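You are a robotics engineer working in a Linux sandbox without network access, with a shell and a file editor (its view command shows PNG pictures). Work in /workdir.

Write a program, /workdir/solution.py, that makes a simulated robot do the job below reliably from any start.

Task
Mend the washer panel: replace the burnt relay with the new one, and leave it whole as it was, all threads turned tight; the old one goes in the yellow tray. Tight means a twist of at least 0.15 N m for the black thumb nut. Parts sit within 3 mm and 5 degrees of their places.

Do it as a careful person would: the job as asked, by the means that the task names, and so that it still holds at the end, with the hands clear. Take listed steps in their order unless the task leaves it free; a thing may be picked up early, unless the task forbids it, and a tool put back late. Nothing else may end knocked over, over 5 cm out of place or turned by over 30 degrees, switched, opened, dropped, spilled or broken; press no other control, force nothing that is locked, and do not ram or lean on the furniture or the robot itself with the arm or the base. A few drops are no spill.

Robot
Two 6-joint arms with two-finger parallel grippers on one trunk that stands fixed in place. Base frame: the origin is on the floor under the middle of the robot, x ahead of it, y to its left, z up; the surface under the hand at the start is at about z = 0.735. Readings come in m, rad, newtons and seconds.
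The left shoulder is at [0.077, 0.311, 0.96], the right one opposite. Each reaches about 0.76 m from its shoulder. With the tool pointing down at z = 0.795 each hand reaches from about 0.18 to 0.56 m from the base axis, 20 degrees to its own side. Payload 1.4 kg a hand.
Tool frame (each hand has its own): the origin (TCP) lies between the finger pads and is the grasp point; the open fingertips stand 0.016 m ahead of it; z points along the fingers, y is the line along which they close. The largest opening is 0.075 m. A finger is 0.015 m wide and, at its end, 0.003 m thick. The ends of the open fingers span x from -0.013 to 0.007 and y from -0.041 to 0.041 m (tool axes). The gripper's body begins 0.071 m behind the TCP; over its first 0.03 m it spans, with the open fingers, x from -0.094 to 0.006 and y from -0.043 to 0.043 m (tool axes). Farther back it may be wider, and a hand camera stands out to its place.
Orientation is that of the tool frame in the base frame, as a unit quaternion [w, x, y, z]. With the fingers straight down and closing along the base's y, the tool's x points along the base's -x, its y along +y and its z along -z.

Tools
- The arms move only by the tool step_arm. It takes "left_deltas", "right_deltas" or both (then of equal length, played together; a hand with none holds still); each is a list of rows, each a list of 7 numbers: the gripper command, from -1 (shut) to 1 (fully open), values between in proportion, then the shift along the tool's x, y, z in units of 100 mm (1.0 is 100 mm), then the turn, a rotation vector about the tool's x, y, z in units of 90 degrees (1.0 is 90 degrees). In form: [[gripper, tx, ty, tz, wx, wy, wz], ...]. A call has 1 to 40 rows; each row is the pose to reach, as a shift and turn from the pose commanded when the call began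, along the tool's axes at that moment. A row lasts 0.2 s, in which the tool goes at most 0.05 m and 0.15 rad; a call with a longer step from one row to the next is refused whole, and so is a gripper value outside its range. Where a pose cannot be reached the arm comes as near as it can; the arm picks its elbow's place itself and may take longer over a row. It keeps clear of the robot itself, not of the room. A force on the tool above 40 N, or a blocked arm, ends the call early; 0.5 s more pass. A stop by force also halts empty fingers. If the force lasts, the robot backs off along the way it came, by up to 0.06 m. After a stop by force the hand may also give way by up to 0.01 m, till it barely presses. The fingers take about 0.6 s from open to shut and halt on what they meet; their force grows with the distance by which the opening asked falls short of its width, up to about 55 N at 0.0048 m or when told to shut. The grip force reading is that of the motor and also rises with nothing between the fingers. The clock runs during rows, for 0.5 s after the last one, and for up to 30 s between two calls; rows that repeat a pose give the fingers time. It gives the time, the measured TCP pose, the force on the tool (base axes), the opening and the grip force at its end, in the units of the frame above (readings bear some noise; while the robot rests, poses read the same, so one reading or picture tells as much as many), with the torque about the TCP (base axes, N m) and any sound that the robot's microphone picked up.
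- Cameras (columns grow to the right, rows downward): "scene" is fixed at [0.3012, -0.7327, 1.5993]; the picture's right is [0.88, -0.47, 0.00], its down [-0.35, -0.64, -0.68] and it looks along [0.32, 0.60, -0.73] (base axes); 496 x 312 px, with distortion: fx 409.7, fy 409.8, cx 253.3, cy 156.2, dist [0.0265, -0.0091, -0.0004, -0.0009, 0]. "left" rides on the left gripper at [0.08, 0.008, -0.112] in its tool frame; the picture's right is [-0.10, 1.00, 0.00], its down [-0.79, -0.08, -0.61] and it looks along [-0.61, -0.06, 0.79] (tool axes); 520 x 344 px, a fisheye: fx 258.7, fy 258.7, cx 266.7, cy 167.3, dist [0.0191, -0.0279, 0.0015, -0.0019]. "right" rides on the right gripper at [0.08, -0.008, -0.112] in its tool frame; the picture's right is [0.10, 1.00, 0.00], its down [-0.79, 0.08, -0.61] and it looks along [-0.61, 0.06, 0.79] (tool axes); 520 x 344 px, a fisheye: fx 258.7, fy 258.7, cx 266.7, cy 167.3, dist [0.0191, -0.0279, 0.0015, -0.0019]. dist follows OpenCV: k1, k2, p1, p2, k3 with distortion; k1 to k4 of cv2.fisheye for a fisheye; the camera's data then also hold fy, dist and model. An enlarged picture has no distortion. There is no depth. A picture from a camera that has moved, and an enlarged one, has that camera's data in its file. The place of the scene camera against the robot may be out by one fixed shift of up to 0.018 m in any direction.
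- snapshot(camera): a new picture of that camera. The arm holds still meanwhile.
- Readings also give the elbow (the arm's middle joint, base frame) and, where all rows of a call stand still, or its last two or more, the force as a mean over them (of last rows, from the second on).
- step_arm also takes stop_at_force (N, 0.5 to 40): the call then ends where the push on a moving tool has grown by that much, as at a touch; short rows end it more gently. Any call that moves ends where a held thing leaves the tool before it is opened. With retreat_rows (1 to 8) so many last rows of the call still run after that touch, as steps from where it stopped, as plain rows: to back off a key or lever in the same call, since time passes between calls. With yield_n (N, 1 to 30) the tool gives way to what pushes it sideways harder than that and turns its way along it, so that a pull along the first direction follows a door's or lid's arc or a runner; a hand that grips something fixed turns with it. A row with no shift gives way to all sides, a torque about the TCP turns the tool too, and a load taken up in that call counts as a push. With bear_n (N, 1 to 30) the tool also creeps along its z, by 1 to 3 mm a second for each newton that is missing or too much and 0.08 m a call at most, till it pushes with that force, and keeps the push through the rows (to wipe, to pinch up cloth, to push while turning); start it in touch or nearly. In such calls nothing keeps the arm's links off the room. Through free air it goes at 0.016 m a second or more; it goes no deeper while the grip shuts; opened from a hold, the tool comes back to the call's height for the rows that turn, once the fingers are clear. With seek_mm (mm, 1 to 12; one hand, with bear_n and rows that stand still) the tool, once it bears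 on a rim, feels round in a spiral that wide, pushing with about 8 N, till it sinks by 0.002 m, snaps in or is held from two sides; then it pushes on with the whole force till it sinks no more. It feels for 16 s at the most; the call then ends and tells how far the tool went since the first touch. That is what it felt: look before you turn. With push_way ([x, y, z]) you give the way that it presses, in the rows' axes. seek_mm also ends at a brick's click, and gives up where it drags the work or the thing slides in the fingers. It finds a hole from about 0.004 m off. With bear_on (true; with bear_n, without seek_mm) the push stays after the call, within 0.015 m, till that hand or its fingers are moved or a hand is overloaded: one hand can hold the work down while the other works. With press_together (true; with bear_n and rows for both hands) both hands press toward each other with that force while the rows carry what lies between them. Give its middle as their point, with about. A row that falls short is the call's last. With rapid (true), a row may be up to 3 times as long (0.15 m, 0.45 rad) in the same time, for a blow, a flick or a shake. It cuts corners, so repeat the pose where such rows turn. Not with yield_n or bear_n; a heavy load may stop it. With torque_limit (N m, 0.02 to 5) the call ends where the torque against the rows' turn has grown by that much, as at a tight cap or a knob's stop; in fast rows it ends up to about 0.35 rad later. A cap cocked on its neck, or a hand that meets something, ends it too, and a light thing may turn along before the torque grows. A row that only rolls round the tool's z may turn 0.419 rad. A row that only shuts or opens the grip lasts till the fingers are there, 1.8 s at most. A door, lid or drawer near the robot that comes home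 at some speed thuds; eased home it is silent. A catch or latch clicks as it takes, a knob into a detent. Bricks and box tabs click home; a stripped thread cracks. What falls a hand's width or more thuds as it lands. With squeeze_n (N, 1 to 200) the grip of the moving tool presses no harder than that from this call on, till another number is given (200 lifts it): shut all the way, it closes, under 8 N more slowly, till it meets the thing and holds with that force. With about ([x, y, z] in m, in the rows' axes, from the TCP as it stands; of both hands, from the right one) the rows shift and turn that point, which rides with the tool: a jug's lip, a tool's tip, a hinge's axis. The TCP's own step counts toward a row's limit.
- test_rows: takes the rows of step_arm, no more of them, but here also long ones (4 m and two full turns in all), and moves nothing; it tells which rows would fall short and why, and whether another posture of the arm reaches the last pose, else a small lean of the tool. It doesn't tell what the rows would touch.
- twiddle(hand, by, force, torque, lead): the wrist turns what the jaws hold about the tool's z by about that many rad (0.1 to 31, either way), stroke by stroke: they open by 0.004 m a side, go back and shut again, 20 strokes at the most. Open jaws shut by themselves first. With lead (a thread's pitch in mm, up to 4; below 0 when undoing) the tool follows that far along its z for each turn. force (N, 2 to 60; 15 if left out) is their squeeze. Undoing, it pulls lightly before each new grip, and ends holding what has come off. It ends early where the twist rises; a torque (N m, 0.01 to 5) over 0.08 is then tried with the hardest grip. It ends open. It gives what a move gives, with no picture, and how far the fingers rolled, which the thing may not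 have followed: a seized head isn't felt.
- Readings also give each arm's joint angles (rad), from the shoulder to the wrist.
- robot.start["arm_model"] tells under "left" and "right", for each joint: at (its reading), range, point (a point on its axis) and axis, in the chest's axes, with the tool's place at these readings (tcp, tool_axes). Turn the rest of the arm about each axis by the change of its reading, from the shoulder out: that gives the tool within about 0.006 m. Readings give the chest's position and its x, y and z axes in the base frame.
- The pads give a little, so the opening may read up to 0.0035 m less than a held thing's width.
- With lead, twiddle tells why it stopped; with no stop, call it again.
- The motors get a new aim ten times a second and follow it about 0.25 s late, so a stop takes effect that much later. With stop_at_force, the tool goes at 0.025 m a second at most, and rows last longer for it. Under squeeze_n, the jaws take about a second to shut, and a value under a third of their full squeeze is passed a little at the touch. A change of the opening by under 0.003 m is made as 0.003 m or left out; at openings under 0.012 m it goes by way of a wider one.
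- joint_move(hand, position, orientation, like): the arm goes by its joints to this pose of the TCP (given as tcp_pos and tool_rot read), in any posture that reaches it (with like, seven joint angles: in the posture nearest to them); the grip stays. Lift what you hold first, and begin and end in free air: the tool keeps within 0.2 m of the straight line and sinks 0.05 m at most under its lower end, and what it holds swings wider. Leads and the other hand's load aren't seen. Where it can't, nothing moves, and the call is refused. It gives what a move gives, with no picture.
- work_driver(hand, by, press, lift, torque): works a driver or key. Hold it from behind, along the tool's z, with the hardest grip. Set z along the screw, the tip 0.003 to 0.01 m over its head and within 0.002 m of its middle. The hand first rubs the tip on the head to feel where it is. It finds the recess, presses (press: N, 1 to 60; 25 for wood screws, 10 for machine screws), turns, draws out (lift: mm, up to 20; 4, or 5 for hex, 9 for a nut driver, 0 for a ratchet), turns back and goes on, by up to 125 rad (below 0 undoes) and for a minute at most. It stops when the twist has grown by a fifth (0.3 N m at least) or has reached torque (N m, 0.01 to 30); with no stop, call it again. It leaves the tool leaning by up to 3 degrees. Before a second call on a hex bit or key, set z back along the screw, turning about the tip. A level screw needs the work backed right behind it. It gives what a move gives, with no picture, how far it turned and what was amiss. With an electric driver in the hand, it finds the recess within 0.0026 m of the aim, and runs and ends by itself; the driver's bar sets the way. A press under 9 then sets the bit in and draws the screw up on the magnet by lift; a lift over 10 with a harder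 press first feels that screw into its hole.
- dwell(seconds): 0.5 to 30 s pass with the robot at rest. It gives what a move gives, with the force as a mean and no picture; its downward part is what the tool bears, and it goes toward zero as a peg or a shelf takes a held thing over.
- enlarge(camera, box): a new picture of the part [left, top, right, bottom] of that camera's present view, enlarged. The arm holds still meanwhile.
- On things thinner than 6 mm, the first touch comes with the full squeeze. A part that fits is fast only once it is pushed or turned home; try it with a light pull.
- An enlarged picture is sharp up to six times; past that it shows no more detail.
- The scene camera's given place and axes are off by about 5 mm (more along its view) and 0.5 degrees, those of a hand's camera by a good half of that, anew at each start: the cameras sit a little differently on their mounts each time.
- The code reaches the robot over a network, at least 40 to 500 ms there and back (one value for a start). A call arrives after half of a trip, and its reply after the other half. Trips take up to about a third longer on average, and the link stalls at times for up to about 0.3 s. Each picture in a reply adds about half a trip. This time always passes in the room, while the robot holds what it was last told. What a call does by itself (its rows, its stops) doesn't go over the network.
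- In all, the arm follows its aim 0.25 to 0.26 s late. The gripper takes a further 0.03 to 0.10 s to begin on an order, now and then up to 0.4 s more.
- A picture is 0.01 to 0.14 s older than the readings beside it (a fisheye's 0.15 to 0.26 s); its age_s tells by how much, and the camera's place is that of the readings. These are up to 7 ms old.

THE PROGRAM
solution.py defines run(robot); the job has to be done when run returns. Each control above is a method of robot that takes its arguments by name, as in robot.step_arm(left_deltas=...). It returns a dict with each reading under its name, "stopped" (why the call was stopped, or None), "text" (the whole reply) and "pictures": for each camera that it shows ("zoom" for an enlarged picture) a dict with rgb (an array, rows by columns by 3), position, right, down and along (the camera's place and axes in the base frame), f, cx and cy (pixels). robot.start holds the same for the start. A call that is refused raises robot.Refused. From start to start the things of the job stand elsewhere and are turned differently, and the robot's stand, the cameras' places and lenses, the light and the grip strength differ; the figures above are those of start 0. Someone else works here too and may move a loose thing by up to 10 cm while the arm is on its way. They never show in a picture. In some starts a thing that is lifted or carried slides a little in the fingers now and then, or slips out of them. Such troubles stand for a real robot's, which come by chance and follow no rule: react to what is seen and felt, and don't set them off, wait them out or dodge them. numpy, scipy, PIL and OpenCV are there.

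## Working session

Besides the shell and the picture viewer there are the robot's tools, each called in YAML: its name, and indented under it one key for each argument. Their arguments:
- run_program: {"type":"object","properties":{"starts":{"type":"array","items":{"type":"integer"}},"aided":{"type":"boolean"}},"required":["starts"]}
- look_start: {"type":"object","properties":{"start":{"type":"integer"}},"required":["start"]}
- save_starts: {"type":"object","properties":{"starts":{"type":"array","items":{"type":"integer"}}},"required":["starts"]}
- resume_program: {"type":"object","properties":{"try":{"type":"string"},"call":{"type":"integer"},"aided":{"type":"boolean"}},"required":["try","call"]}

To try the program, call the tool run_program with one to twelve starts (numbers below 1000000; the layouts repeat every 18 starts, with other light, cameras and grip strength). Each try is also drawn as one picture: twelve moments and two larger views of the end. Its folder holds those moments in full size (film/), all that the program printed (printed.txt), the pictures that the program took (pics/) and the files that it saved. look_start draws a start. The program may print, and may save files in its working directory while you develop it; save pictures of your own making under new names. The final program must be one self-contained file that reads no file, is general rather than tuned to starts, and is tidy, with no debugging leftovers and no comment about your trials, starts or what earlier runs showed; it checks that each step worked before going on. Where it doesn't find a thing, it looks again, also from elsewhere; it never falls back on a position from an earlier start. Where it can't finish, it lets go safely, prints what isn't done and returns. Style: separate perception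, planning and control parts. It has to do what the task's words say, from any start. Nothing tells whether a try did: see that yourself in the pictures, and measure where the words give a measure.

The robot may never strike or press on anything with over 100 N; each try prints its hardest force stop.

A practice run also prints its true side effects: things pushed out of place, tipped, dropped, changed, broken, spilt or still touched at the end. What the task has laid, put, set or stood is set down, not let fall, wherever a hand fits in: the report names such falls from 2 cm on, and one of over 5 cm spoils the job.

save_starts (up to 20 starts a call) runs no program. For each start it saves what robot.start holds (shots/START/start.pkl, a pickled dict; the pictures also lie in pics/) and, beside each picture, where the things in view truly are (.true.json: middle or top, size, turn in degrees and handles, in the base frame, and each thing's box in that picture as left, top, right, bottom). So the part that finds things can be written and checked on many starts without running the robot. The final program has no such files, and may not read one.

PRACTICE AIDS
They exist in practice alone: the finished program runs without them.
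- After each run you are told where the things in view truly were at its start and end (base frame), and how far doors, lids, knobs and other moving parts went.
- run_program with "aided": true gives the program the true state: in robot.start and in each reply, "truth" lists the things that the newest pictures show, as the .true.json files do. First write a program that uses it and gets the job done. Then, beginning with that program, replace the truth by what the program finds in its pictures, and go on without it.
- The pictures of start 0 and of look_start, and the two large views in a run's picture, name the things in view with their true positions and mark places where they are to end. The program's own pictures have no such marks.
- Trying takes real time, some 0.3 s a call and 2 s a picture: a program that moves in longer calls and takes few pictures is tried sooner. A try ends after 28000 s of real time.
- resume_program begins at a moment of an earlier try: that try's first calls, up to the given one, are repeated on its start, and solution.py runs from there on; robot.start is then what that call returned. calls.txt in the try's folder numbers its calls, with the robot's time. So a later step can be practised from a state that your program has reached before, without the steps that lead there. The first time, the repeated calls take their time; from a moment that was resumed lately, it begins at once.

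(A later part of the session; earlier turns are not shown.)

run_program:
  starts: [18,19,20,21,22,23,24,26,28,29,31,32]
  aided: true

```text
start 18: the program ran to its end; ended at 1024 s after 464 calls; force stops 0; side effects: none; picture: runs/037_start18/film.png
truly, at the start (base frame, m): white fascia middle [0.53, -0.015, 0.768], turned -90.0 degrees; new relay middle [0.541, 0.235, 0.758], turned 57.0 degrees; black thumb nut middle [0.53, 0.107, 0.787], turned -90.0 degrees; black thumb nut middle [0.53, -0.137, 0.787], turned -90.0 degrees; programme knob middle [0.53, -0.081, 0.789], turned -90.0 degrees; scrap top [0.569, -0.229, 0.748], turned 34.0 degrees; control panel housing middle [0.53, -0.015, 0.768], turned -90.0 degrees; panel kit board middle [0.53, -0.015, 0.743], turned -90.0 degrees; yellow tray middle [0.569, -0.229, 0.755], turned 34.0 degrees
truly, at the end (base frame, m): amber splash hood middle [0.531, 0.066, 0.763], turned -90.0 degrees; white fascia middle [0.325, -0.02, 0.747], turned -90.0 degrees; new relay middle [0.531, 0.066, 0.763], turned -90.0 degrees; black thumb nut middle [0.405, 0.136, 0.742], turned -89.0 degrees; black thumb nut middle [0.402, -0.167, 0.742], turned -96.0 degrees; programme knob middle [0.404, -0.078, 0.744], turned -90.0 degrees; burnt relay middle [0.573, -0.23, 0.756], turned -91.0 degrees; scrap top [0.57, -0.229, 0.748], turned 34.0 degrees; control panel housing middle [0.531, -0.016, 0.768], turned -90.0 degrees; panel kit board middle [0.531, -0.015, 0.743], turned -90.0 degrees; yellow tray middle [0.57, -0.229, 0.755], turned 34.0 degrees; blue t-shirt middle [0.576, 0.467, 0.781], its own corners (two of the hem, then the upper outer ends) [[0.619, 0.565, 0.737], [0.6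, 0.533, 0.736], [0.536, 0.564, 0.766], [0.55, 0.563, 0.739]], the middle of its top edge [0.555, 0.408, 0.814], 12% lying open
LOST 
     spot fascia False  true ([-206.0, -5.0, 0.0], 0.0, 0)
  [412] look r n=140 s=0.95 [-0.2 -0.1  0.3  1.4 -1.8 -1.1] 
     spot fascia True (array([-205.1,   -3.2,   -0.1]), 0) true ([-206.0, -5.0, 0.0], 0.0, 0)
!!! [412] Trouble: the fascia could not be approached in ['fit', 'bring', 'take', 'reach_for']
== checkpoint t4 call 412 t=933.5
  [418] look r n=72 s=0.94 LOST 
     spot fascia True (array([-208.5,   12.6,    0.4]), 0) true ([-206.0, -5.0, 0.0], 0.0, 0)
  [421] look r n=47 s=0.98 LOST 
     spot fascia True (array([-206.7,   27.9,    0.8]), 0) true ([-206.0, -5.0, 0.0], 0.0, 0)
  [424] look r n=75 s=1.00 LOST 
     spot fascia False  true ([-206.0, -5.0, 0.0], 0.0, 0)
  [427] look r n=142 s=0.96 [-0.  -0.3  0.3  0.1 -2.7 -1.9] 
     spot fascia True (array([-205.1,   -3.2,   -0.1]), 0) true ([-206.0, -5.0, 0.0], 0.0, 0)
  [430] look r n=67 s=0.97 LOST 
     spot fascia True (array([-208.5,   12.7,    0.5]), 0) true ([-206.0, -5.0, 0.0], 0.0, 0)
  [433] look r n=66 s=1.00 LOST 
     spot fascia True (array([-206.8,   27.6,    0.9]), 0) true ([-206.0, -5.0, 0.0], 0.0, 0)
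  [436] look r n=65 s=0.98 LOST 
     spot fascia True (array([-206.4,   42.4,    0.7]), 0) true ([-206.0, -5.0, 0.0], 0.0, 0)
!!! [436] Trouble: the fascia could not be approached in ['fit', 'bring', 'take', 'reach_for']
== checkpoint t5 call 436 t=973.8
  [443] look r n=59 s=0.95 LOST 
     spot fascia False  true ([-206.0, -5.0, 0.0], 0.0, 0)
  [446] look r n=152 s=0.94 [ 0.1 -0.4  0.2  0.4 -2.4 -2.3] 
     spot fascia True (array([-205.2,   -3. ,   -0.4]), 0) true ([-206.0, -5.0, 0.0], 0.0, 0)
  [449] look r n=61 s=0.94 LOST 
     spot fascia True (array([-208.7,   11.8,   -0.3]), 0) true ([-206.0, -5.0, 0.0], 0.0, 0)
  [452] look r n=53 s=1.00 LOST 
     spot fascia True (array([-206.8,   27.3,    0.8]), 0) true ([-206.0, -5.0, 0.0], 0.0, 0)
  [455] look r n=61 s=1.00 LOST 
     spot fascia False  true ([-206.0, -5.0, 0.0], 0.0, 0)
  [458] look r n=144 s=0.94 [-0.1 -0.2  0.1 -0.4 -1.6 -1. ] 
     spot fascia True (array([-205.2,   -3.2,   -0. ]), 0) true ([-206.0, -5.0, 0.0], 0.0, 0)
  [461] look r n=64 s=0.94 LOST 
     spot fascia True (array([-208.7,   12.1,    0.1]), 0) true ([-206.0, -5.0, 0.0], 0.0, 0)
  [464] look r n=55 s=1.00 LOST 
     spot fascia True (array([-207.1,   27.7,    0.8]), 0) true ([-206.0, -5.0, 0.0], 0.0, 0)
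!!! [464] Trouble: the fascia could not be approached in ['fit', 'bring', 'take', 'reach_for']
== checkpoint t6 call 464 t=1023.7
GAVE UP

start 19: the program ran to its end; ended at 455 s after 159 calls; force stops 1, the hardest at 41 N; side effects: cp fascia is still touched; cp nut1 is still touched; picture: runs/037_start19/film.png
truly, at the start (base frame, m): white fascia middle [0.53, 0.085, 0.768], turned -90.0 degrees; new relay middle [0.477, 0.386, 0.752], turned -54.0 degrees; black thumb nut middle [0.53, 0.207, 0.787], turned -90.0 degrees; black thumb nut middle [0.53, -0.037, 0.787], turned -90.0 degrees; programme knob middle [0.53, 0.019, 0.789], turned -90.0 degrees; scrap top [0.53, -0.17, 0.748], turned -90.0 degrees; control panel housing middle [0.53, 0.085, 0.768], turned -90.0 degrees; panel kit board middle [0.53, 0.085, 0.743], turned -90.0 degrees; yellow tray middle [0.53, -0.17, 0.755], turned -90.0 degrees
truly, at the end (base frame, m): white fascia middle [0.454, 0.058, 0.768], turned -101.0 degrees; new relay middle [0.458, 0.363, 0.752], turned -65.0 degrees; black thumb nut middle [0.476, 0.178, 0.787], turned -100.0 degrees; black thumb nut middle [0.432, -0.062, 0.792], turned 0.0 degrees; programme knob middle [0.35, 0.029, 0.744], turned -98.0 degrees; scrap top [0.409, -0.193, 0.748], turned -100.0 degrees; control panel housing middle [0.454, 0.058, 0.768], turned -100.0 degrees; yellow tray middle [0.409, -0.193, 0.755], turned -100.0 degrees; panel kit board middle [0.454, 0.057, 0.743], turned -101.0 degrees; yellow towel middle [0.559, -0.387, 0.759], its own corners [[0.577, -0.303, 0.738], [0.633, -0.393, 0.74], [0.591, -0.537, 0.748], [0.582, -0.322, 0.775]], 24% lying open; control panel leaflet middle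 [0.814, -0.166, 0.868], turned -103.0 degrees; blue t-shirt middle [0.576, 0.567, 0.781], its own corners (two of the hem, then the upper outer ends) [[0.619, 0.665, 0.737], [0.6, 0.633, 0.736], [0.536, 0.664, 0.766], [0.55, 0.663, 0.739]], the middle of its top edge [0.555, 0.508, 0.814], 12% lying open
     trim True 1 [ 4.6 -1.  -5.2] -> [ 0.3 -0.6  0.9] [ -3. -12.  -4.]
 [37] press   o 0.0 F [-5.7 -0.4 29.6]
 [38] close knob True o 0.0311 [  0.3 -66.3  45. ] ([1.0, -66.0, 45.0], 0.0, 0)
   [44] step_arm: None {'heard': 'pop'}
 [46] pull  True o 0.0311
 [50] lift_out knob True o 0.0311 [  5.  -45.2 110.8] ([4.0, -46.0, 110.0], 2.0, 6)
 [56] let_go knob  o 0.0473 [-127.3  -60.5    0. ] ([-124.0, -59.0, 0.0], 0.0, 0)
== checkpoint 2 call 56 t=109.8
###### 2 undo the right nut
  [61] look r n=739 s=0.96 [-10.7  -4.4  -1.6  -0.3   4.3  -0.2] 
     trim False 4 [ -3.7  -1.2 -11. ] -> [-1.9 -0.  -9.9] [  7.  18. -10.]
   [79] step_arm: stopped in row 4 (right hand): the held thing left the tool; the commanded pose is now the measured one {}
   [83] step_arm: stopped in row 4 (right hand): the held thing left the tool; the commanded pose is now the measured one {}
 [83] spin right nut  o 0.0 [   0.5 -122.1   45. ] ([1.0, -123.0, 47.0], 161.0, 0)
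  [87] look r n=469 s=0.86 [ 4.7  8.  -2.  -6.2  7.8 -1.1] 
     offset right nut [ -0.4  -0.1   4.    2.1 -21.5   0. ] s=0.88 ([1.0, -123.0, 47.0], 162.0, 0)
  [91] look r n=615 s=0.98 [-3.  -5.4 -0.4 -1.3 -0.6 -4.9] 
     trim False 4 [  9.5  10.9 -12. ] -> [  8.3   8.4 -12.4] [ 34. -33.   0.]
 [104] spin right nut  o 0.0423 [  -0.  -122.4   51. ] ([1.0, -122.0, 50.0], 114.0, 0)
  [108] look r n=621 s=0.97 [ 1.3  0.1  0.2 -0.1 -1.4 -0.9] 
     offset right nut [ -0.3   0.1   6.8  -9.5 -20.6   0. ] s=0.93 ([1.0, -122.0, 50.0], 114.0, 0)
  [112] look r n=872 s=0.97 [ 0.2 -0.2  0.1 -3.   2.1 -0.5] 
     trim False 4 [ 8.3  4.4 10.8] -> [2.5 0.8 5.1] [  9. -12.  -0.]
 [118] close right nut True o 0.0241 [  -0.  -121.8   51. ] ([1.0, -122.0, 50.0], 114.0, 0)
 [119] lift_out right nut True o 0.0241 [  -5.5 -126.4   65.5] ([-4.0, -124.0, 65.0], 114.0, 4)
!!! [127] Trouble: no place to set the right nut down in ['undo', 'remove', 'set_down']
== checkpoint t1 call 127 t=355.9
!!! [138] Trouble: no place to set the right nut down in ['empty_hands', 'set_down']
== checkpoint t2 call 138 t=390.9
!!! [149] Trouble: no place to set the right nut down in ['empty_hands', 'set_down']
== checkpoint t3 call 149 t=425.5
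   [159] step_arm: stopped in row 7 (right hand): the force on the tool passed its limit at 41 N (the readings are from after the stop); the commanded pose is now the measured one {}
!!! [159] Trouble: the right hand was stopped on its way in ['empty_hands', 'set_down', 'travel']
== checkpoint t4 call 159 t=454.5
FAILED

start 20: the program ran to its end; ended at 609 s after 237 calls; force stops 0; side effects: cp relay is still touched; picture: runs/037_start20/film.png
truly, at the start (base frame, m): white fascia middle [0.48, -0.065, 0.768], turned -90.0 degrees; new relay middle [0.441, 0.206, 0.752], turned 112.0 degrees; black thumb nut middle [0.48, 0.057, 0.787], turned -90.0 degrees; black thumb nut middle [0.48, -0.187, 0.787], turned -90.0 degrees; programme knob middle [0.48, -0.131, 0.789], turned -90.0 degrees; scrap top [0.464, -0.276, 0.748], turned 70.0 degrees; yellow tray middle [0.464, -0.276, 0.755], turned 70.0 degrees; control panel housing middle [0.48, -0.065, 0.768], turned -90.0 degrees; panel kit board middle [0.48, -0.065, 0.743], turned -90.0 degrees; blue t-shirt middle [0.526, 0.417, 0.781], its own corners (two of the hem, then the upper outer ends) [[0.569, 0.515, 0.737], [0.55, 0.483, 0.736], [0.486, 0.514, 0.766], [0.5, 0.513, 0.739]], the middle of its top edge [0.505, 0.358, 0.814], 12% lying open
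truly, at the end (base frame, m): amber splash hood middle [0.356, 0.022, 0.746], turned -90.0 degrees; white fascia middle [0.276, -0.067, 0.747], turned -90.0 degrees; new relay middle [0.445, 0.204, 0.839], turned 112.0 degrees; black thumb nut middle [0.354, 0.088, 0.742], turned -89.0 degrees; black thumb nut middle [0.353, -0.216, 0.742], turned -86.0 degrees; programme knob middle [0.354, -0.128, 0.744], turned -90.0 degrees; burnt relay middle [0.467, -0.276, 0.756], turned -90.0 degrees; scrap top [0.465, -0.276, 0.748], turned 70.0 degrees; yellow tray middle [0.465, -0.276, 0.755], turned 70.0 degrees; blue t-shirt middle [0.526, 0.417, 0.781], its own corners (two of the hem, then the upper outer ends) [[0.569, 0.515, 0.737], [0.55, 0.483, 0.736], [0.486, 0.514, 0.766], [0.5, 0.513, 0.739]], the middle of its top edge [0.505, 0.358, 0.814], 12% lying open; panel kit board middle [0.481, -0.065, 0.743], turned -90.0 degrees; control panel housing middle [0.481, -0.065, 0.768], turned -90.0 degrees; yellow towel middle [0.509, -0.537, 0.759], its own corners [[0.527, -0.453, 0.738], [0.583, -0.543, 0.74], [0.541, -0.687, 0.748], [0.532, -0.472, 0.775]], 24% lying open
0328 [-1.8 82.9 28.9] ([-1.0, 82.0, 28.0], 0.0, 1)
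 [164] let_go hood  o 0.0487 [-126.7   87.     0. ] ([-124.0, 87.0, -0.0], 0.0, 0)
== checkpoint 6 call 164 t=475.5
###### 6 pull the burnt relay out
  [168] look l n=1209 s=0.97 [-0.2 -0.2 -0.3 -2.2 -2.1 -1.5] 
     trim True 3 [-0.6  1.9 -1.6] -> [ 0.7  0.1 -0. ] [-7.  1.  2.]
  [176] look r n=502 s=0.95 [ 0.   0.1 -1.  -3.2 -2.7 -2.2] 
     trim True 2 [ 0.1  0.3 -5.8] -> [-0.7 -0.1  0.1] [3. 4. 4.]
 [181] press   o 0.0 F [-7.4 -2.3 30.2]
 [182] close burnt relay True o 0.0199 [-0.4 81.1 19. ] ([-1.0, 81.0, 20.0], 0.0, 0)
   [185] step_arm: None {'heard': 'pop'}
 [187] pull  True o 0.0199
 [191] lift_out burnt relay True o 0.0199 [18.3 68.  53. ] ([18.0, 69.0, 52.0], 0.0, 5)
 [197] let_go burnt relay  o 0.0359 [-125.4   11.1    0. ] ([-125.0, 11.0, -0.0], 0.0, 0)
== checkpoint 7 call 197 t=537.2
###### 7 put the burnt relay in the tray
  [201] look r n=194 s=0.98 [-0.2 -0.3  0.3  0.6 -3.   0.4] 
     spot burnt relay True (array([-126.5,   11.9,    2. ]), 0) true ([-125.0, 11.0, -0.0], 0.0, 0)
     trim False 4 [2.  0.6 0.5] -> [-1.3 -0.9 -0. ] [-3.  9.  0.]
 [208] close burnt relay True o 0.0197 [-126.5   12.9    2. ] ([-125.0, 12.0, 0.0], 0.0, 0)
  [211] look r n=201 s=0.97 [-0.9  0.1  0.3  2.2 -2.1 -0.6] 
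     spot tray True (array([ -15.1, -211.2,    8.6]), -20) true ([-16.0, -211.0, 9.0], 160.0, 0)
 [217] let_go burnt relay  o 0.0357 [ -16.6 -211.6   11.6] ([-14.0, -211.0, 12.0], 0.0, 0)
  [219] look r n=198 s=0.95 [-0.6  0.2 -0.4  1.6  0.5 -0.4] 
     spot burnt relay True (array([ -13.5, -211.2,   12.9]), 0) true ([-14.0, -211.0, 12.0], 0.0, 0)
== checkpoint 8 call 220 t=578.9
###### 8 plug the new relay in
  [224] look l n=209 s=0.92 [-0.7 -1.  -0.9 -5.2 -4.5 -1.8] 
     spot new relay True (array([-41.5, 270.7,  10.5]), -158) true ([-39.0, 271.0, 8.0], -158.0, 0)
     trim True 1 [ 2.  -0.8  1.3] -> [-0.9  0.2  0.1] [ 4.  4. -2.]
 [228] close new relay True o 0.0199 [-41.3 270.2  10.5] ([-38.0, 270.0, 10.0], -158.0, 0)
!!! [228] Trouble: no place to set the new relay down in ['fit', 'bring', 'set_down']
== checkpoint t1 call 228 t=595.3
!!! [231] Trouble: no place to set the new relay down in ['empty_hands', 'set_down']
== checkpoint t2 call 231 t=599.8
!!! [234] Trouble: no place to set the new relay down in ['empty_hands', 'set_down']
== checkpoint t3 call 234 t=604.3
!!! [237] Trouble: no place to set the new relay down in ['empty_hands', 'set_down']
== checkpoint t4 call 237 t=608.9
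FAILED

start 21: the program ran to its end; ended at 1234 s after 484 calls; force stops 0; side effects: none; picture: runs/037_start21/film.png
truly, at the start (base frame, m): white fascia middle [0.53, -0.015, 0.768], turned -90.0 degrees; new relay middle [0.437, 0.226, 0.743], turned 67.0 degrees; black thumb nut middle [0.53, 0.107, 0.787], turned -90.0 degrees; black thumb nut middle [0.53, -0.137, 0.787], turned -90.0 degrees; programme knob middle [0.53, -0.081, 0.789], turned -90.0 degrees; scrap top [0.559, -0.227, 0.748], turned 121.0 degrees; control panel housing middle [0.53, -0.015, 0.768], turned -90.0 degrees; panel kit board middle [0.53, -0.015, 0.743], turned -90.0 degrees; blue t-shirt middle [0.576, 0.467, 0.781], its own corners (two of the hem, then the upper outer ends) [[0.619, 0.565, 0.737], [0.6, 0.533, 0.736], [0.536, 0.564, 0.766], [0.55, 0.563, 0.739]], the middle of its top edge [0.555, 0.408, 0.814], 12% lying open; yellow tray middle [0.559, -0.227, 0.755], turned 121.0 degrees
truly, at the end (base frame, m): white fascia middle [0.531, -0.015, 0.768], turned -90.0 degrees; new relay middle [0.531, 0.067, 0.763], turned -91.0 degrees; black thumb nut middle [0.531, 0.107, 0.787], turned -110.0 degrees; black thumb nut middle [0.53, -0.137, 0.787], turned -107.0 degrees; programme knob middle [0.53, -0.081, 0.789], turned -91.0 degrees; burnt relay middle [0.561, -0.228, 0.756], turned -91.0 degrees; scrap top [0.559, -0.228, 0.748], turned 120.0 degrees; yellow tray middle [0.559, -0.228, 0.755], turned 120.0 degrees; blue t-shirt middle [0.576, 0.467, 0.781], its own corners (two of the hem, then the upper outer ends) [[0.619, 0.565, 0.737], [0.6, 0.533, 0.736], [0.536, 0.564, 0.766], [0.55, 0.563, 0.739]], the middle of its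 top edge [0.555, 0.408, 0.814], 12% lying open; yellow towel middle [0.559, -0.487, 0.759], its own corners [[0.577, -0.403, 0.738], [0.633, -0.493, 0.74], [0.591, -0.637, 0.748], [0.582, -0.422, 0.775]], 24% lying open; control panel housing middle [0.53, -0.015, 0.768], turned -90.0 degrees; panel kit board middle [0.53, -0.015, 0.743], turned -90.0 degrees
  0.3] 
     refit right nut n=134 s=0.99 [ -0.7  -0.3   0.9   2.6 -11.9  -0. ] at [  -0.3 -118.6   71.5]
  [408] look r n=598 s=0.87 [-0.2  0.2 -0.  -1.   1.3  0.8] 
     refit right nut n=125 s=0.93 [-0.  -0.   0.   0.8 -2.5  0.1] at [   1.  -120.8   62.8]
 [410] lower right nut True o 0.0233 [  -0.5 -121.6   52.5] ([0.0, -121.0, 51.0], -1.0, 0)
  [413] look r n=608 s=0.83 [-0.3  0.3  0.1  0.7  0.9 -0.2] [ 0.   1.2 -0.3  0.7  1.2  0.7]
     refit right nut n=110 s=0.89 [ 0.  -0.   0.1  1.3 -4.6  0.1] at [  -0.8 -121.3   52.6]
 [416] let_go right nut  o 0.0392 [   0.  -120.8   51. ] ([0.0, -121.0, 51.0], -1.0, 0)
  [420] look r n=690 s=0.96 [ 0.7 -0.6  0.1 -2.1 -0.6  0.7] 
     trim True 2 [-1.9 -0.7 -2. ] -> [ 0.3 -0.   0.6] [ 2. -3. -0.]
 [439] spin right nut  o 0.0414 [  -0.4 -121.3   51. ] ([0.0, -121.0, 45.0], -16.0, 0)
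 [446] tighten right nut True o 0.0418 [  -0.4 -121.3   51. ] ([0.0, -122.0, 45.0], -17.0, 0)
  [450] look r n=679 s=0.96 [ 0.3  0.1 -0.1 -2.   0.2  1. ] 
     offset right nut [-0.  -0.3  0.9 16.2  0.6 -0. ] s=0.82 ([0.0, -122.0, 45.0], -17.0, 0)
== checkpoint 13 call 450 t=1176.3
###### 13 push the knob on
  [453] look r n=132 s=0.94 [ 0.3 -0.   0.3 -1.2 -1.6  0.8] 
     spot knob True (array([-128.7,  -64.8,    0.4]), 0) true ([-129.0, -65.0, 0.0], 0.0, 0)
 [456] close knob True o 0.0311 [-129.1  -64.     0.4] ([-129.0, -64.0, 0.0], 0.0, 0)
  [460] look r n=606 s=0.95 [-0.3  0.2 -0.3  1.3 -0.   1.7] 
     refit knob n=418 s=0.89 [0.3 0.3 0.2 5.9 0.6 0.6] at [ -1.2 -63.2  69. ]
  [464] look r n=570 s=0.97 [-0.  -0.   0.1  0.3  0.2  0.5] [-0.   0.  -2.4  0.4  1.1 -1. ]
     refit knob n=424 s=0.90 [ 0.1  0.1 -0.1  0.8 -0.6  0.5] at [  0.8 -66.   60.6]
     trim True 1 [0.1 0.5 0. ] -> [ 0.1  0.3 -0.2] [-1. -2. -1.]
 [467] lower knob True o 0.0311 [  0.1 -65.6  48.1] ([0.0, -66.0, 47.0], -1.0, 1)
  [470] look r n=602 s=0.97 [-0.3  0.1 -0.5  0.7  3.5 -0.7] [-0.   0.3 -2.1  0.4  1.2 -0.6]
     refit knob n=423 s=0.92 [ 0.2  0.1 -0.1  1.1 -1.7  0. ] at [  0.1 -65.4  47.4]
   [476] step_arm: None {'heard': 'snap'}
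 [477] push_home knob True o 0.0311 [ -0.7 -65.3  44.9] ([0.0, -66.0, 45.0], -1.0, 0)
 [480] let_go knob  o 0.047 [ -0.2 -65.7  45. ] ([0.0, -66.0, 45.0], -1.0, 0)
  [483] look r n=738 s=0.97 [ 0.   0.1 -0.  -0.5 -0.3  0.6] 
     offset knob [-0.3  0.4  1.2  1.  -2.   0. ] s=0.64 ([0.0, -66.0, 45.0], -1.0, 0)
== checkpoint 14 call 483 t=1226.5
###### 14 draw the hands back
== checkpoint 15 call 484 t=1233.6
DONE with 0 troubles

start 22: the program ran to its end; ended at 1240 s after 497 calls; force stops 0; side effects: none; picture: runs/037_start22/film.png
truly, at the start (base frame, m): white fascia middle [0.48, 0.085, 0.768], turned -90.0 degrees; new relay middle [0.404, 0.365, 0.752], turned -145.0 degrees; black thumb nut middle [0.48, 0.207, 0.787], turned -90.0 degrees; black thumb nut middle [0.48, -0.037, 0.787], turned -90.0 degrees; programme knob middle [0.48, 0.019, 0.789], turned -90.0 degrees; scrap top [0.48, -0.17, 0.748], turned -90.0 degrees; yellow towel middle [0.509, -0.387, 0.759], its own corners [[0.527, -0.303, 0.738], [0.583, -0.393, 0.74], [0.541, -0.537, 0.748], [0.532, -0.322, 0.775]], 24% lying open; control panel housing middle [0.48, 0.085, 0.768], turned -90.0 degrees; panel kit board middle [0.48, 0.085, 0.743], turned -90.0 degrees; yellow tray middle [0.48, -0.17, 0.755], turned -90.0 degrees; insulating tape middle [0.6, -0.64, 0.969], turned 0.0 degrees; blue t-shirt middle [0.526, 0.567, 0.781], its own corners (two of the hem, then the upper outer ends) [[0.569, 0.665, 0.737], [0.55, 0.633, 0.736], [0.486, 0.664, 0.766], [0.5, 0.663, 0.739]], the middle of its top edge [0.505, 0.508, 0.814], 12% lying open; insulating tape middle [0.6, -0.72, 0.969], turned 0.0 degrees
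truly, at the end (base frame, m): white fascia middle [0.481, 0.086, 0.768], turned -90.0 degrees; new relay middle [0.481, 0.168, 0.763], turned -90.0 degrees; black thumb nut middle [0.481, 0.208, 0.787], turned -98.0 degrees; black thumb nut middle [0.48, -0.036, 0.787], turned -99.0 degrees; programme knob middle [0.48, 0.02, 0.789], turned -90.0 degrees; burnt relay middle [0.479, -0.169, 0.756], turned -90.0 degrees; scrap top [0.481, -0.17, 0.748], turned -90.0 degrees; yellow towel middle [0.509, -0.387, 0.759], its own corners [[0.527, -0.303, 0.738], [0.583, -0.393, 0.74], [0.541, -0.537, 0.748], [0.532, -0.322, 0.775]], 24% lying open; yellow tray middle [0.481, -0.17, 0.755], turned -90.0 degrees; blue t-shirt middle [0.526, 0.567, 0.781], its own corners (two of the hem, then the upper outer ends) [[0.569, 0.665, 0.737], [0.55, 0.633, 0.736], [0.486, 0.664, 0.766], [0.5, 0.663, 0.739]], the middle of its top edge [0.505, 0.508, 0.814], 12% lying open; control panel housing middle [0.481, 0.086, 0.768], turned -90.0 degrees; panel kit board middle [0.481, 0.085, 0.743], turned -90.0 degrees; insulating tape middle [0.6, -0.64, 0.969], turned 0.0 degrees
] -> [ 0.5 -0.2 -1.2] [-2.  2. -1.]
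 [402] lower right nut True o 0.0236 [  -0.3 -121.5   52.9] ([-1.0, -121.0, 51.0], 6.0, 0)
  [405] look r n=747 s=0.96 [-0.2 -0.3 -0.8 -1.9  1.8 -0.7] [-0.   0.5 -0.8  0.7  1.3 -1.7]
     refit right nut n=115 s=0.92 [-0.1 -0.2  0.3  3.8 -3.1  0.2] at [  -0.5 -122.    52.4]
 [408] let_go right nut  o 0.0398 [  -0.1 -121.5   51. ] ([-1.0, -121.0, 51.0], 6.0, 0)
  [412] look r n=618 s=0.85 [ 0.6 -0.2 -0.1 -5.1  2.7  3.8] [-0.5  1.2 -3.5  0.1  1.3  1.1]
     trim True 3 [ 0.9 -0.4 -1.4] -> [ 0.4  0.2 -0.1] [4. 3. 2.]
 [432] spin right nut  o 0.0417 [  -0.9 -120.8   51. ] ([-1.0, -121.0, 45.0], -6.0, 0)
 [448] tighten right nut True o 0.0423 [  -0.9 -120.8   51. ] ([-1.0, -121.0, 45.0], -9.0, 0)
  [452] look r n=669 s=0.92 [-0.1  0.  -0.6 -3.9  1.2  1.5] [-0.4  1.4 -0.9  0.2  1.4 -0.5]
     offset right nut [-0.1 -0.5  0.6 21.3 10.   0.3] s=0.40 ([-1.0, -121.0, 45.0], -9.0, 0)
== checkpoint 13 call 452 t=1165.4
###### 13 push the knob on
  [455] look r n=126 s=0.97 [ 0.4  1.8  0.3  1.  -1.   2.7] 
     spot knob True (array([-126.3,  -63.6,    0.4]), 0) true ([-127.0, -64.0, 0.0], 0.0, 0)
 [458] close knob True o 0.0303 [-126.8  -63.1    0.4] ([-128.0, -63.0, 0.0], 0.0, 0)
  [463] look r n=567 s=0.87 [-0.2 -1.4  0.2  0.7  0.3  1.4] 
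     refit knob n=412 s=0.93 [ 0.4  0.4  0.2  3.3 -6.6 -0.1] at [ -1.9 -63.8  71.7]
  [467] look r n=619 s=0.97 [-0.3  0.7 -0.4  2.4 -0.8 -0.4] [-0.3  0.2 -1.6  0.1  1.3 -1.2]
     refit knob n=406 s=0.96 [-0.1  0.1 -0.   2.   2.9  0.6] at [ -0.1 -62.4  59.1]
     trim False 4 [ 0.3 -3.   0.4] -> [1.9 0.2 3.2] [10. -6.  1.]
     trim False 4 [1.9 0.2 3.2] -> [0.9 0.4 2. ] [ 5. -4.  5.]
     trim False 4 [0.9 0.4 2. ] -> [2.  0.3 4.4] [ 5. -7.  3.]
 [480] lower knob True o 0.0303 [ -0.1 -65.   46.9] ([0.0, -66.0, 47.0], 0.0, 0)
  [483] look r n=625 s=0.95 [ 0.3 -0.5 -0.1  0.7  0.8 -1.7] [-0.2  0.1 -2.8  0.4  1.4 -2.2]
     refit knob n=416 s=0.97 [ 0.   0.1 -0.   0.9 -0.8  0. ] at [  0.1 -65.4  46.8]
   [489] step_arm: None {'heard': 'snap'}
 [490] push_home knob True o 0.0303 [ -0.4 -65.5  44.3] ([-1.0, -65.0, 45.0], 0.0, 0)
 [493] let_go knob  o 0.0462 [ -0.4 -65.9  45. ] ([-1.0, -65.0, 45.0], 0.0, 0)
  [496] look r n=734 s=0.97 [-0.5  0.   0.  -1.1 -0.2  2.7] [-0.4  0.1 -2.1  0.1  1.4  0.2]
     offset knob [ 0.   0.4  0.8  4.5 -1.4  0. ] s=0.42 ([-1.0, -65.0, 45.0], 0.0, 0)
== checkpoint 14 call 496 t=1232.5
###### 14 draw the hands back
== checkpoint 15 call 497 t=1240.0
DONE with 0 troubles

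start 23: the program ran to its end; ended at 513 s after 172 calls; force stops 0; side effects: none; picture: runs/037_start23/film.png
truly, at the start (base frame, m): white fascia middle [0.53, -0.065, 0.768], turned -90.0 degrees; new relay middle [0.484, 0.254, 0.752], turned -125.0 degrees; black thumb nut middle [0.53, 0.057, 0.787], turned -90.0 degrees; black thumb nut middle [0.53, -0.187, 0.787], turned -90.0 degrees; programme knob middle [0.53, -0.131, 0.789], turned -90.0 degrees; scrap top [0.53, -0.32, 0.748], turned -90.0 degrees; yellow towel middle [0.559, -0.537, 0.759], its own corners [[0.577, -0.453, 0.738], [0.633, -0.543, 0.74], [0.591, -0.687, 0.748], [0.582, -0.472, 0.775]], 24% lying open; control panel housing middle [0.53, -0.065, 0.768], turned -90.0 degrees; panel kit board middle [0.53, -0.065, 0.743], turned -90.0 degrees; yellow tray middle [0.53, -0.32, 0.755], turned -90.0 degrees; insulating tape middle [0.65, -0.79, 0.969], turned 0.0 degrees; blue t-shirt middle [0.576, 0.417, 0.781], its own corners (two of the hem, then the upper outer ends) [[0.619, 0.515, 0.737], [0.6, 0.483, 0.736], [0.536, 0.514, 0.766], [0.55, 0.513, 0.739]], the middle of its top edge [0.555, 0.358, 0.814], 12% lying open
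truly, at the end (base frame, m): white fascia middle [0.53, -0.065, 0.768], turned -90.0 degrees; new relay middle [0.484, 0.253, 0.752], turned -125.0 degrees; black thumb nut middle [0.402, 0.088, 0.742], turned -37.0 degrees; black thumb nut middle [0.402, -0.217, 0.742], turned -92.0 degrees; programme knob middle [0.403, -0.128, 0.744], turned -90.0 degrees; scrap top [0.53, -0.321, 0.748], turned -90.0 degrees; control panel housing middle [0.53, -0.065, 0.768], turned -90.0 degrees; panel kit board middle [0.53, -0.066, 0.743], turned -90.0 degrees; yellow tray middle [0.53, -0.321, 0.755], turned -90.0 degrees; blue t-shirt middle [0.576, 0.417, 0.781], its own corners (two of the hem, then the upper outer ends) [[0.619, 0.515, 0.737], [0.6, 0.483, 0.736], [0.536, 0.514, 0.766], [0.55, 0.513, 0.739]], the middle of its top edge [0.555, 0.358, 0.814], 12% lying open; control panel leaflet middle [0.795, -0.422, 0.868], turned -80.0 degrees; yellow towel middle [0.559, -0.537, 0.759], its own corners [[0.577, -0.453, 0.738], [0.633, -0.543, 0.74], [0.591, -0.687, 0.748], [0.582, -0.472, 0.775]], 24% lying open
4 [-1.1 -1.7  0.2] -> [-0.5 -0.1 -0.1] [ 5.  2. -4.]
 [84] spin right nut  o 0.042 [  -0.1 -121.9   45. ] ([-1.0, -122.0, 51.0], 0.0, 0)
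  [88] look r n=397 s=0.82 [ 0.8 -1.3 -0.2 -1.   2.9 -3.8] 
     offset right nut [ -0.   -0.1   7.8  -3.2 -11.8  -0. ] s=0.86 ([-1.0, -122.0, 51.0], 0.0, 0)
  [92] look r n=749 s=0.88 [-0.6  0.3 -0.3 -1.5  7.4  3.9] 
     trim True 2 [ 0.9 -0.3  1.7] -> [ 0.7 -0.4  1.4] [-1. -3.  2.]
 [96] close right nut True o 0.0235 [  -0.4 -122.    51. ] ([0.0, -122.0, 51.0], -2.0, 0)
 [97] lift_out right nut True o 0.0235 [  -1.8 -122.    65.1] ([-1.0, -122.0, 66.0], -2.0, 0)
 [102] let_go right nut  o 0.0397 [-127.2 -151.4    0. ] ([-128.0, -151.0, 0.0], -2.0, 0)
== checkpoint 3 call 102 t=284.5
###### 3 undo the left nut
  [108] look l n=806 s=0.92 [-3.6  2.6 -2.2  4.4  9.9 -3.3] 
     trim False 4 [  0.6   0.9 -11. ] -> [-0.9  0.6 -2.6] [ 3. 10. -2.]
 [134] spin left nut  o 0.0416 [ -0.1 121.4  45. ] ([1.0, 123.0, 51.0], 52.0, 0)
  [138] look l n=847 s=0.91 [ 0.8 -0.  -1.2  4.   5.1 -7.3] 
     offset left nut [  0.2   0.2   7.2 -20.   -2.5  -0.1] s=0.99 ([1.0, 123.0, 51.0], 52.0, 0)
  [142] look l n=856 s=0.90 [ 2.  -0.2  2.8 -6.  -4.5  2.1] 
 [144] close left nut True o 0.0237 [  0.5 122.9  51. ] ([1.0, 123.0, 51.0], 53.0, 0)
 [145] lift_out left nut True o 0.0237 [ -0.4 123.3  64.8] ([-1.0, 124.0, 63.0], 53.0, 1)
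 [150] let_go left nut  o 0.0399 [-127.8  152.6    0. ] ([-128.0, 154.0, 0.0], 53.0, 0)
== checkpoint 4 call 150 t=470.6
###### 4 lift the fascia off
  [154] look r n=215 s=0.93 [-2.7 -2.4 -1.6 -3.8  6.   3.4] 
     trim True 3 [-2.7  0.2 -1.4] -> [0.6 0.7 0.3] [ 0. -4.  4.]
 [159] close fascia True o 0.0578 [ 0.1  0.6 21. ] ([-1.0, 2.0, 21.0], 0.0, 0)
 [160] lift_out fascia False o 0.0578 [ 1.1  1.2 35.2] ([-1.0, 1.0, 34.0], 0.0, 0)
 [163] let_go fascia  o 0.0737 [ 0.2 -0.  21. ] ([0.0, 1.0, 21.0], 0.0, 0)
!!! [163] Trouble: the fascia does not come out in ['remove']
== checkpoint t1 call 163 t=502.2
!!! [166] Trouble: the right hand cannot reach [-0.003 -0.036  0.084] in ['empty_hands', 'recover', 'rise', 'glide', 'line', 'joints_for']
== checkpoint t2 call 166 t=505.6
!!! [169] Trouble: the right hand cannot reach [-0.002 -0.035  0.099] in ['empty_hands', 'recover', 'rise', 'glide', 'line', 'joints_for']
== checkpoint t3 call 169 t=509.2
!!! [172] Trouble: the right hand cannot reach [-0.002 -0.035  0.097] in ['empty_hands', 'recover', 'rise', 'glide', 'line', 'joints_for']
== checkpoint t4 call 172 t=512.9
FAILED

start 24: the program ran to its end; ended at 1178 s after 501 calls; force stops 0; side effects: none; picture: runs/037_start24/film.png
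truly, at the start (base frame, m): white fascia middle [0.48, -0.065, 0.768], turned -90.0 degrees; new relay middle [0.495, 0.252, 0.752], turned 178.0 degrees; black thumb nut middle [0.48, 0.057, 0.787], turned -90.0 degrees; black thumb nut middle [0.48, -0.187, 0.787], turned -90.0 degrees; programme knob middle [0.48, -0.131, 0.789], turned -90.0 degrees; scrap top [0.48, -0.32, 0.748], turned -90.0 degrees; blue t-shirt middle [0.526, 0.417, 0.781], its own corners (two of the hem, then the upper outer ends) [[0.569, 0.515, 0.737], [0.55, 0.483, 0.736], [0.486, 0.514, 0.766], [0.5, 0.513, 0.739]], the middle of its top edge [0.505, 0.358, 0.814], 12% lying open; yellow towel middle [0.509, -0.537, 0.759], its own corners [[0.527, -0.453, 0.738], [0.583, -0.543, 0.74], [0.541, -0.687, 0.748], [0.532, -0.472, 0.775]], 24% lying open; yellow tray middle [0.48, -0.32, 0.755], turned -90.0 degrees
truly, at the end (base frame, m): white fascia middle [0.481, -0.066, 0.768], turned -90.0 degrees; black thumb nut middle [0.481, 0.057, 0.787], turned -113.0 degrees; black thumb nut middle [0.48, -0.187, 0.787], turned -105.0 degrees; programme knob middle [0.48, -0.131, 0.789], turned -90.0 degrees; burnt relay middle [0.485, -0.32, 0.756], turned -90.0 degrees; scrap top [0.481, -0.32, 0.748], turned -90.0 degrees; yellow tray middle [0.481, -0.32, 0.755], turned -90.0 degrees; blue t-shirt middle [0.526, 0.417, 0.781], its own corners (two of the hem, then the upper outer ends) [[0.569, 0.515, 0.737], [0.55, 0.483, 0.736], [0.486, 0.514, 0.766], [0.5, 0.513, 0.739]], the middle of its top edge [0.505, 0.358, 0.814], 12% lying open; yellow towel middle [0.509, -0.537, 0.759], its own corners [[0.527, -0.453, 0.738], [0.583, -0.543, 0.74], [0.541, -0.687, 0.748], [0.532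, -0.472, 0.775]], 24% lying open; control panel housing middle [0.481, -0.065, 0.768], turned -90.0 degrees; panel kit board middle [0.481, -0.065, 0.743], turned -90.0 degrees
] -> [-1.1 -0.5 -0.3] [ 4. 21.  5.]
     trim True 1 [-1.1 -0.5 -0.2] -> [-0.2 -0.4 -0.1] [ 5. 18.  4.]
 [415] lower right nut True o 0.0235 [  -1.1 -122.4   52.3] ([-1.0, -122.0, 51.0], 2.0, 0)
  [418] look r n=540 s=0.89 [-0.2  0.5  0.5 -1.1  0.7 -0.1] 
     refit right nut n=106 s=0.87 [ -0.1  -0.    0.2   2.2 -11.2  -0.1] at [  -1.4 -121.9   53. ]
 [421] let_go right nut  o 0.0394 [  -0.5 -121.7   51. ] ([-1.0, -122.0, 51.0], 2.0, 0)
  [425] look r n=709 s=0.96 [ 0.4 -0.7 -0.2 -3.6 -3.   1.9] 
     trim True 1 [-1.7 -1.3 -0.2] -> [-0.4 -0.4 -0.3] [ 3.  2. -2.]
 [443] spin right nut  o 0.0423 [  -0.5 -121.6   51. ] ([-1.0, -123.0, 45.0], -14.0, 0)
 [450] tighten right nut True o 0.0423 [  -0.5 -121.6   51. ] ([-1.0, -122.0, 45.0], -15.0, 0)
  [454] look r n=675 s=0.95 [ 0.1  0.2  0.  -5.  -1.   1.5] 
     offset right nut [-0.  -0.6  1.3 17.4 -7.4 -0. ] s=0.85 ([-1.0, -122.0, 45.0], -15.0, 0)
== checkpoint 13 call 454 t=1108.3
###### 13 push the knob on
  [457] look r n=122 s=0.94 [ 0.1  0.3  0.1 -2.6 -1.8  1.6] 
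     spot knob True (array([-128.3,  -61.2,    0.2]), 0) true ([-129.0, -61.0, 0.0], 0.0, 0)
     trim False 4 [1.3 0.9 1.3] -> [-1.  -0.5  1.1] [-6.  8. -3.]
 [464] close knob True o 0.0311 [-128.2  -61.2    0.2] ([-129.0, -62.0, 0.0], 0.0, 0)
  [468] look r n=587 s=0.93 [-0.5  0.1 -0.2 -0.3  1.7  0.5] [-0.1 -1.2 -0.9  0.9 -0.1 -4.5]
     refit knob n=446 s=0.89 [ 0.7  0.4 -0.3 -0.8 -3.3  0.5] at [ -2.6 -63.3  70.3]
  [472] look r n=570 s=0.95 [ 0.   0.1  0.1  0.1 -0.   0.5] 
     refit knob n=448 s=0.91 [ 0.2  0.1 -0.2  1.  -0.4  0.3] at [ -0.6 -66.7  60. ]
     trim False 4 [1.5 1.2 0. ] -> [-0.9 -0.2 -0.3] [-2.  1. -4.]
     trim False 4 [-0.8 -0.2  0. ] -> [-0.9 -0.4 -0.3] [-3.  1. -4.]
     trim True 1 [-0.8 -0.4  0. ] -> [0.2 0.  0.2] [-1. -3. -4.]
 [484] lower knob True o 0.0309 [ -0.  -65.7  47.2] ([-1.0, -67.0, 47.0], 0.0, 0)
  [487] look r n=602 s=0.95 [-0.3 -0.5  0.3  1.1  2.  -1.9] 
     refit knob n=444 s=0.92 [ 0.1  0.  -0.   1.  -0.6  0.2] at [ -0.2 -66.1  47.4]
   [493] step_arm: None {'heard': 'snap'}
 [494] push_home knob True o 0.0309 [ -0.5 -66.3  45.7] ([-1.0, -66.0, 45.0], 0.0, 0)
 [497] let_go knob  o 0.0469 [ -0.1 -65.8  45. ] ([-1.0, -66.0, 45.0], 0.0, 0)
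  [500] look r n=745 s=0.94 [-0.1  0.  -0.3 -1.6  1.4  0.5] 
     offset knob [-0.2  0.   1.3  2.8 -2.   0. ] s=0.62 ([-1.0, -66.0, 45.0], 0.0, 0)
== checkpoint 14 call 500 t=1172.6
###### 14 draw the hands back
== checkpoint 15 call 501 t=1178.3
DONE with 1 troubles

start 26: the program ran to its end; ended at 1228 s after 482 calls; force stops 0; side effects: none; picture: runs/037_start26/film.png
truly, at the start (base frame, m): white fascia middle [0.48, 0.035, 0.768], turned -90.0 degrees; new relay middle [0.475, 0.36, 0.752], turned -125.0 degrees; black thumb nut middle [0.48, 0.157, 0.787], turned -90.0 degrees; black thumb nut middle [0.48, -0.087, 0.787], turned -90.0 degrees; programme knob middle [0.48, -0.031, 0.789], turned -90.0 degrees; scrap top [0.501, -0.181, 0.748], turned 95.0 degrees; control panel housing middle [0.48, 0.035, 0.768], turned -90.0 degrees; yellow towel middle [0.509, -0.437, 0.759], its own corners [[0.527, -0.353, 0.738], [0.583, -0.443, 0.74], [0.541, -0.587, 0.748], [0.532, -0.372, 0.775]], 24% lying open; panel kit board middle [0.48, 0.035, 0.743], turned -90.0 degrees; yellow tray middle [0.501, -0.181, 0.755], turned 95.0 degrees; insulating tape middle [0.6, -0.69, 0.969], turned 0.0 degrees
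truly, at the end (base frame, m): white fascia middle [0.481, 0.036, 0.768], turned -90.0 degrees; new relay middle [0.481, 0.117, 0.763], turned -90.0 degrees; black thumb nut middle [0.482, 0.157, 0.787], turned -107.0 degrees; black thumb nut middle [0.48, -0.087, 0.787], turned -107.0 degrees; programme knob middle [0.481, -0.031, 0.789], turned -90.0 degrees; burnt relay middle [0.501, -0.178, 0.756], turned -90.0 degrees; scrap top [0.502, -0.181, 0.748], turned 95.0 degrees; yellow towel middle [0.509, -0.437, 0.759], its own corners [[0.527, -0.353, 0.738], [0.583, -0.443, 0.74], [0.541, -0.587, 0.748], [0.532, -0.372, 0.775]], 24% lying open; yellow tray middle [0.502, -0.181, 0.755], turned 95.0 degrees; blue t-shirt middle [0.526, 0.517, 0.781], its own corners (two of the hem, then the upper outer ends) [[0.569, 0.615, 0.737], [0.55, 0.583, 0.736], [0.486, 0.614, 0.766], [0.5, 0.613, 0.739]], the middle of its top edge [0.505, 0.458, 0.814], 12% lying open; control panel housing middle [0.481, 0.035, 0.768], turned -90.0 degrees; panel kit board middle [0.481, 0.035, 0.743], turned -90.0 degrees
.1 -0.7  0.4  0.8  2.9 -0.4] 
     refit right nut n=133 s=0.99 [ -1.   -0.6   1.    4.9 -17.3   0.1] at [  -2.1 -120.8   71.2]
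  [398] look r n=668 s=0.95 [-0.1  0.  -0.2 -0.1  1.4  2. ] 
     refit right nut n=134 s=0.98 [-0.1 -0.1  0.1  1.4 -4.6 -0. ] at [   0.9 -121.5   62.3]
     trim True 2 [-0.   0.5 -0.3] -> [-0.1  0.3 -0.4] [-2.  2. -5.]
 [402] lower right nut True o 0.0239 [  -0.8 -121.9   52.4] ([-1.0, -122.0, 51.0], 2.0, 0)
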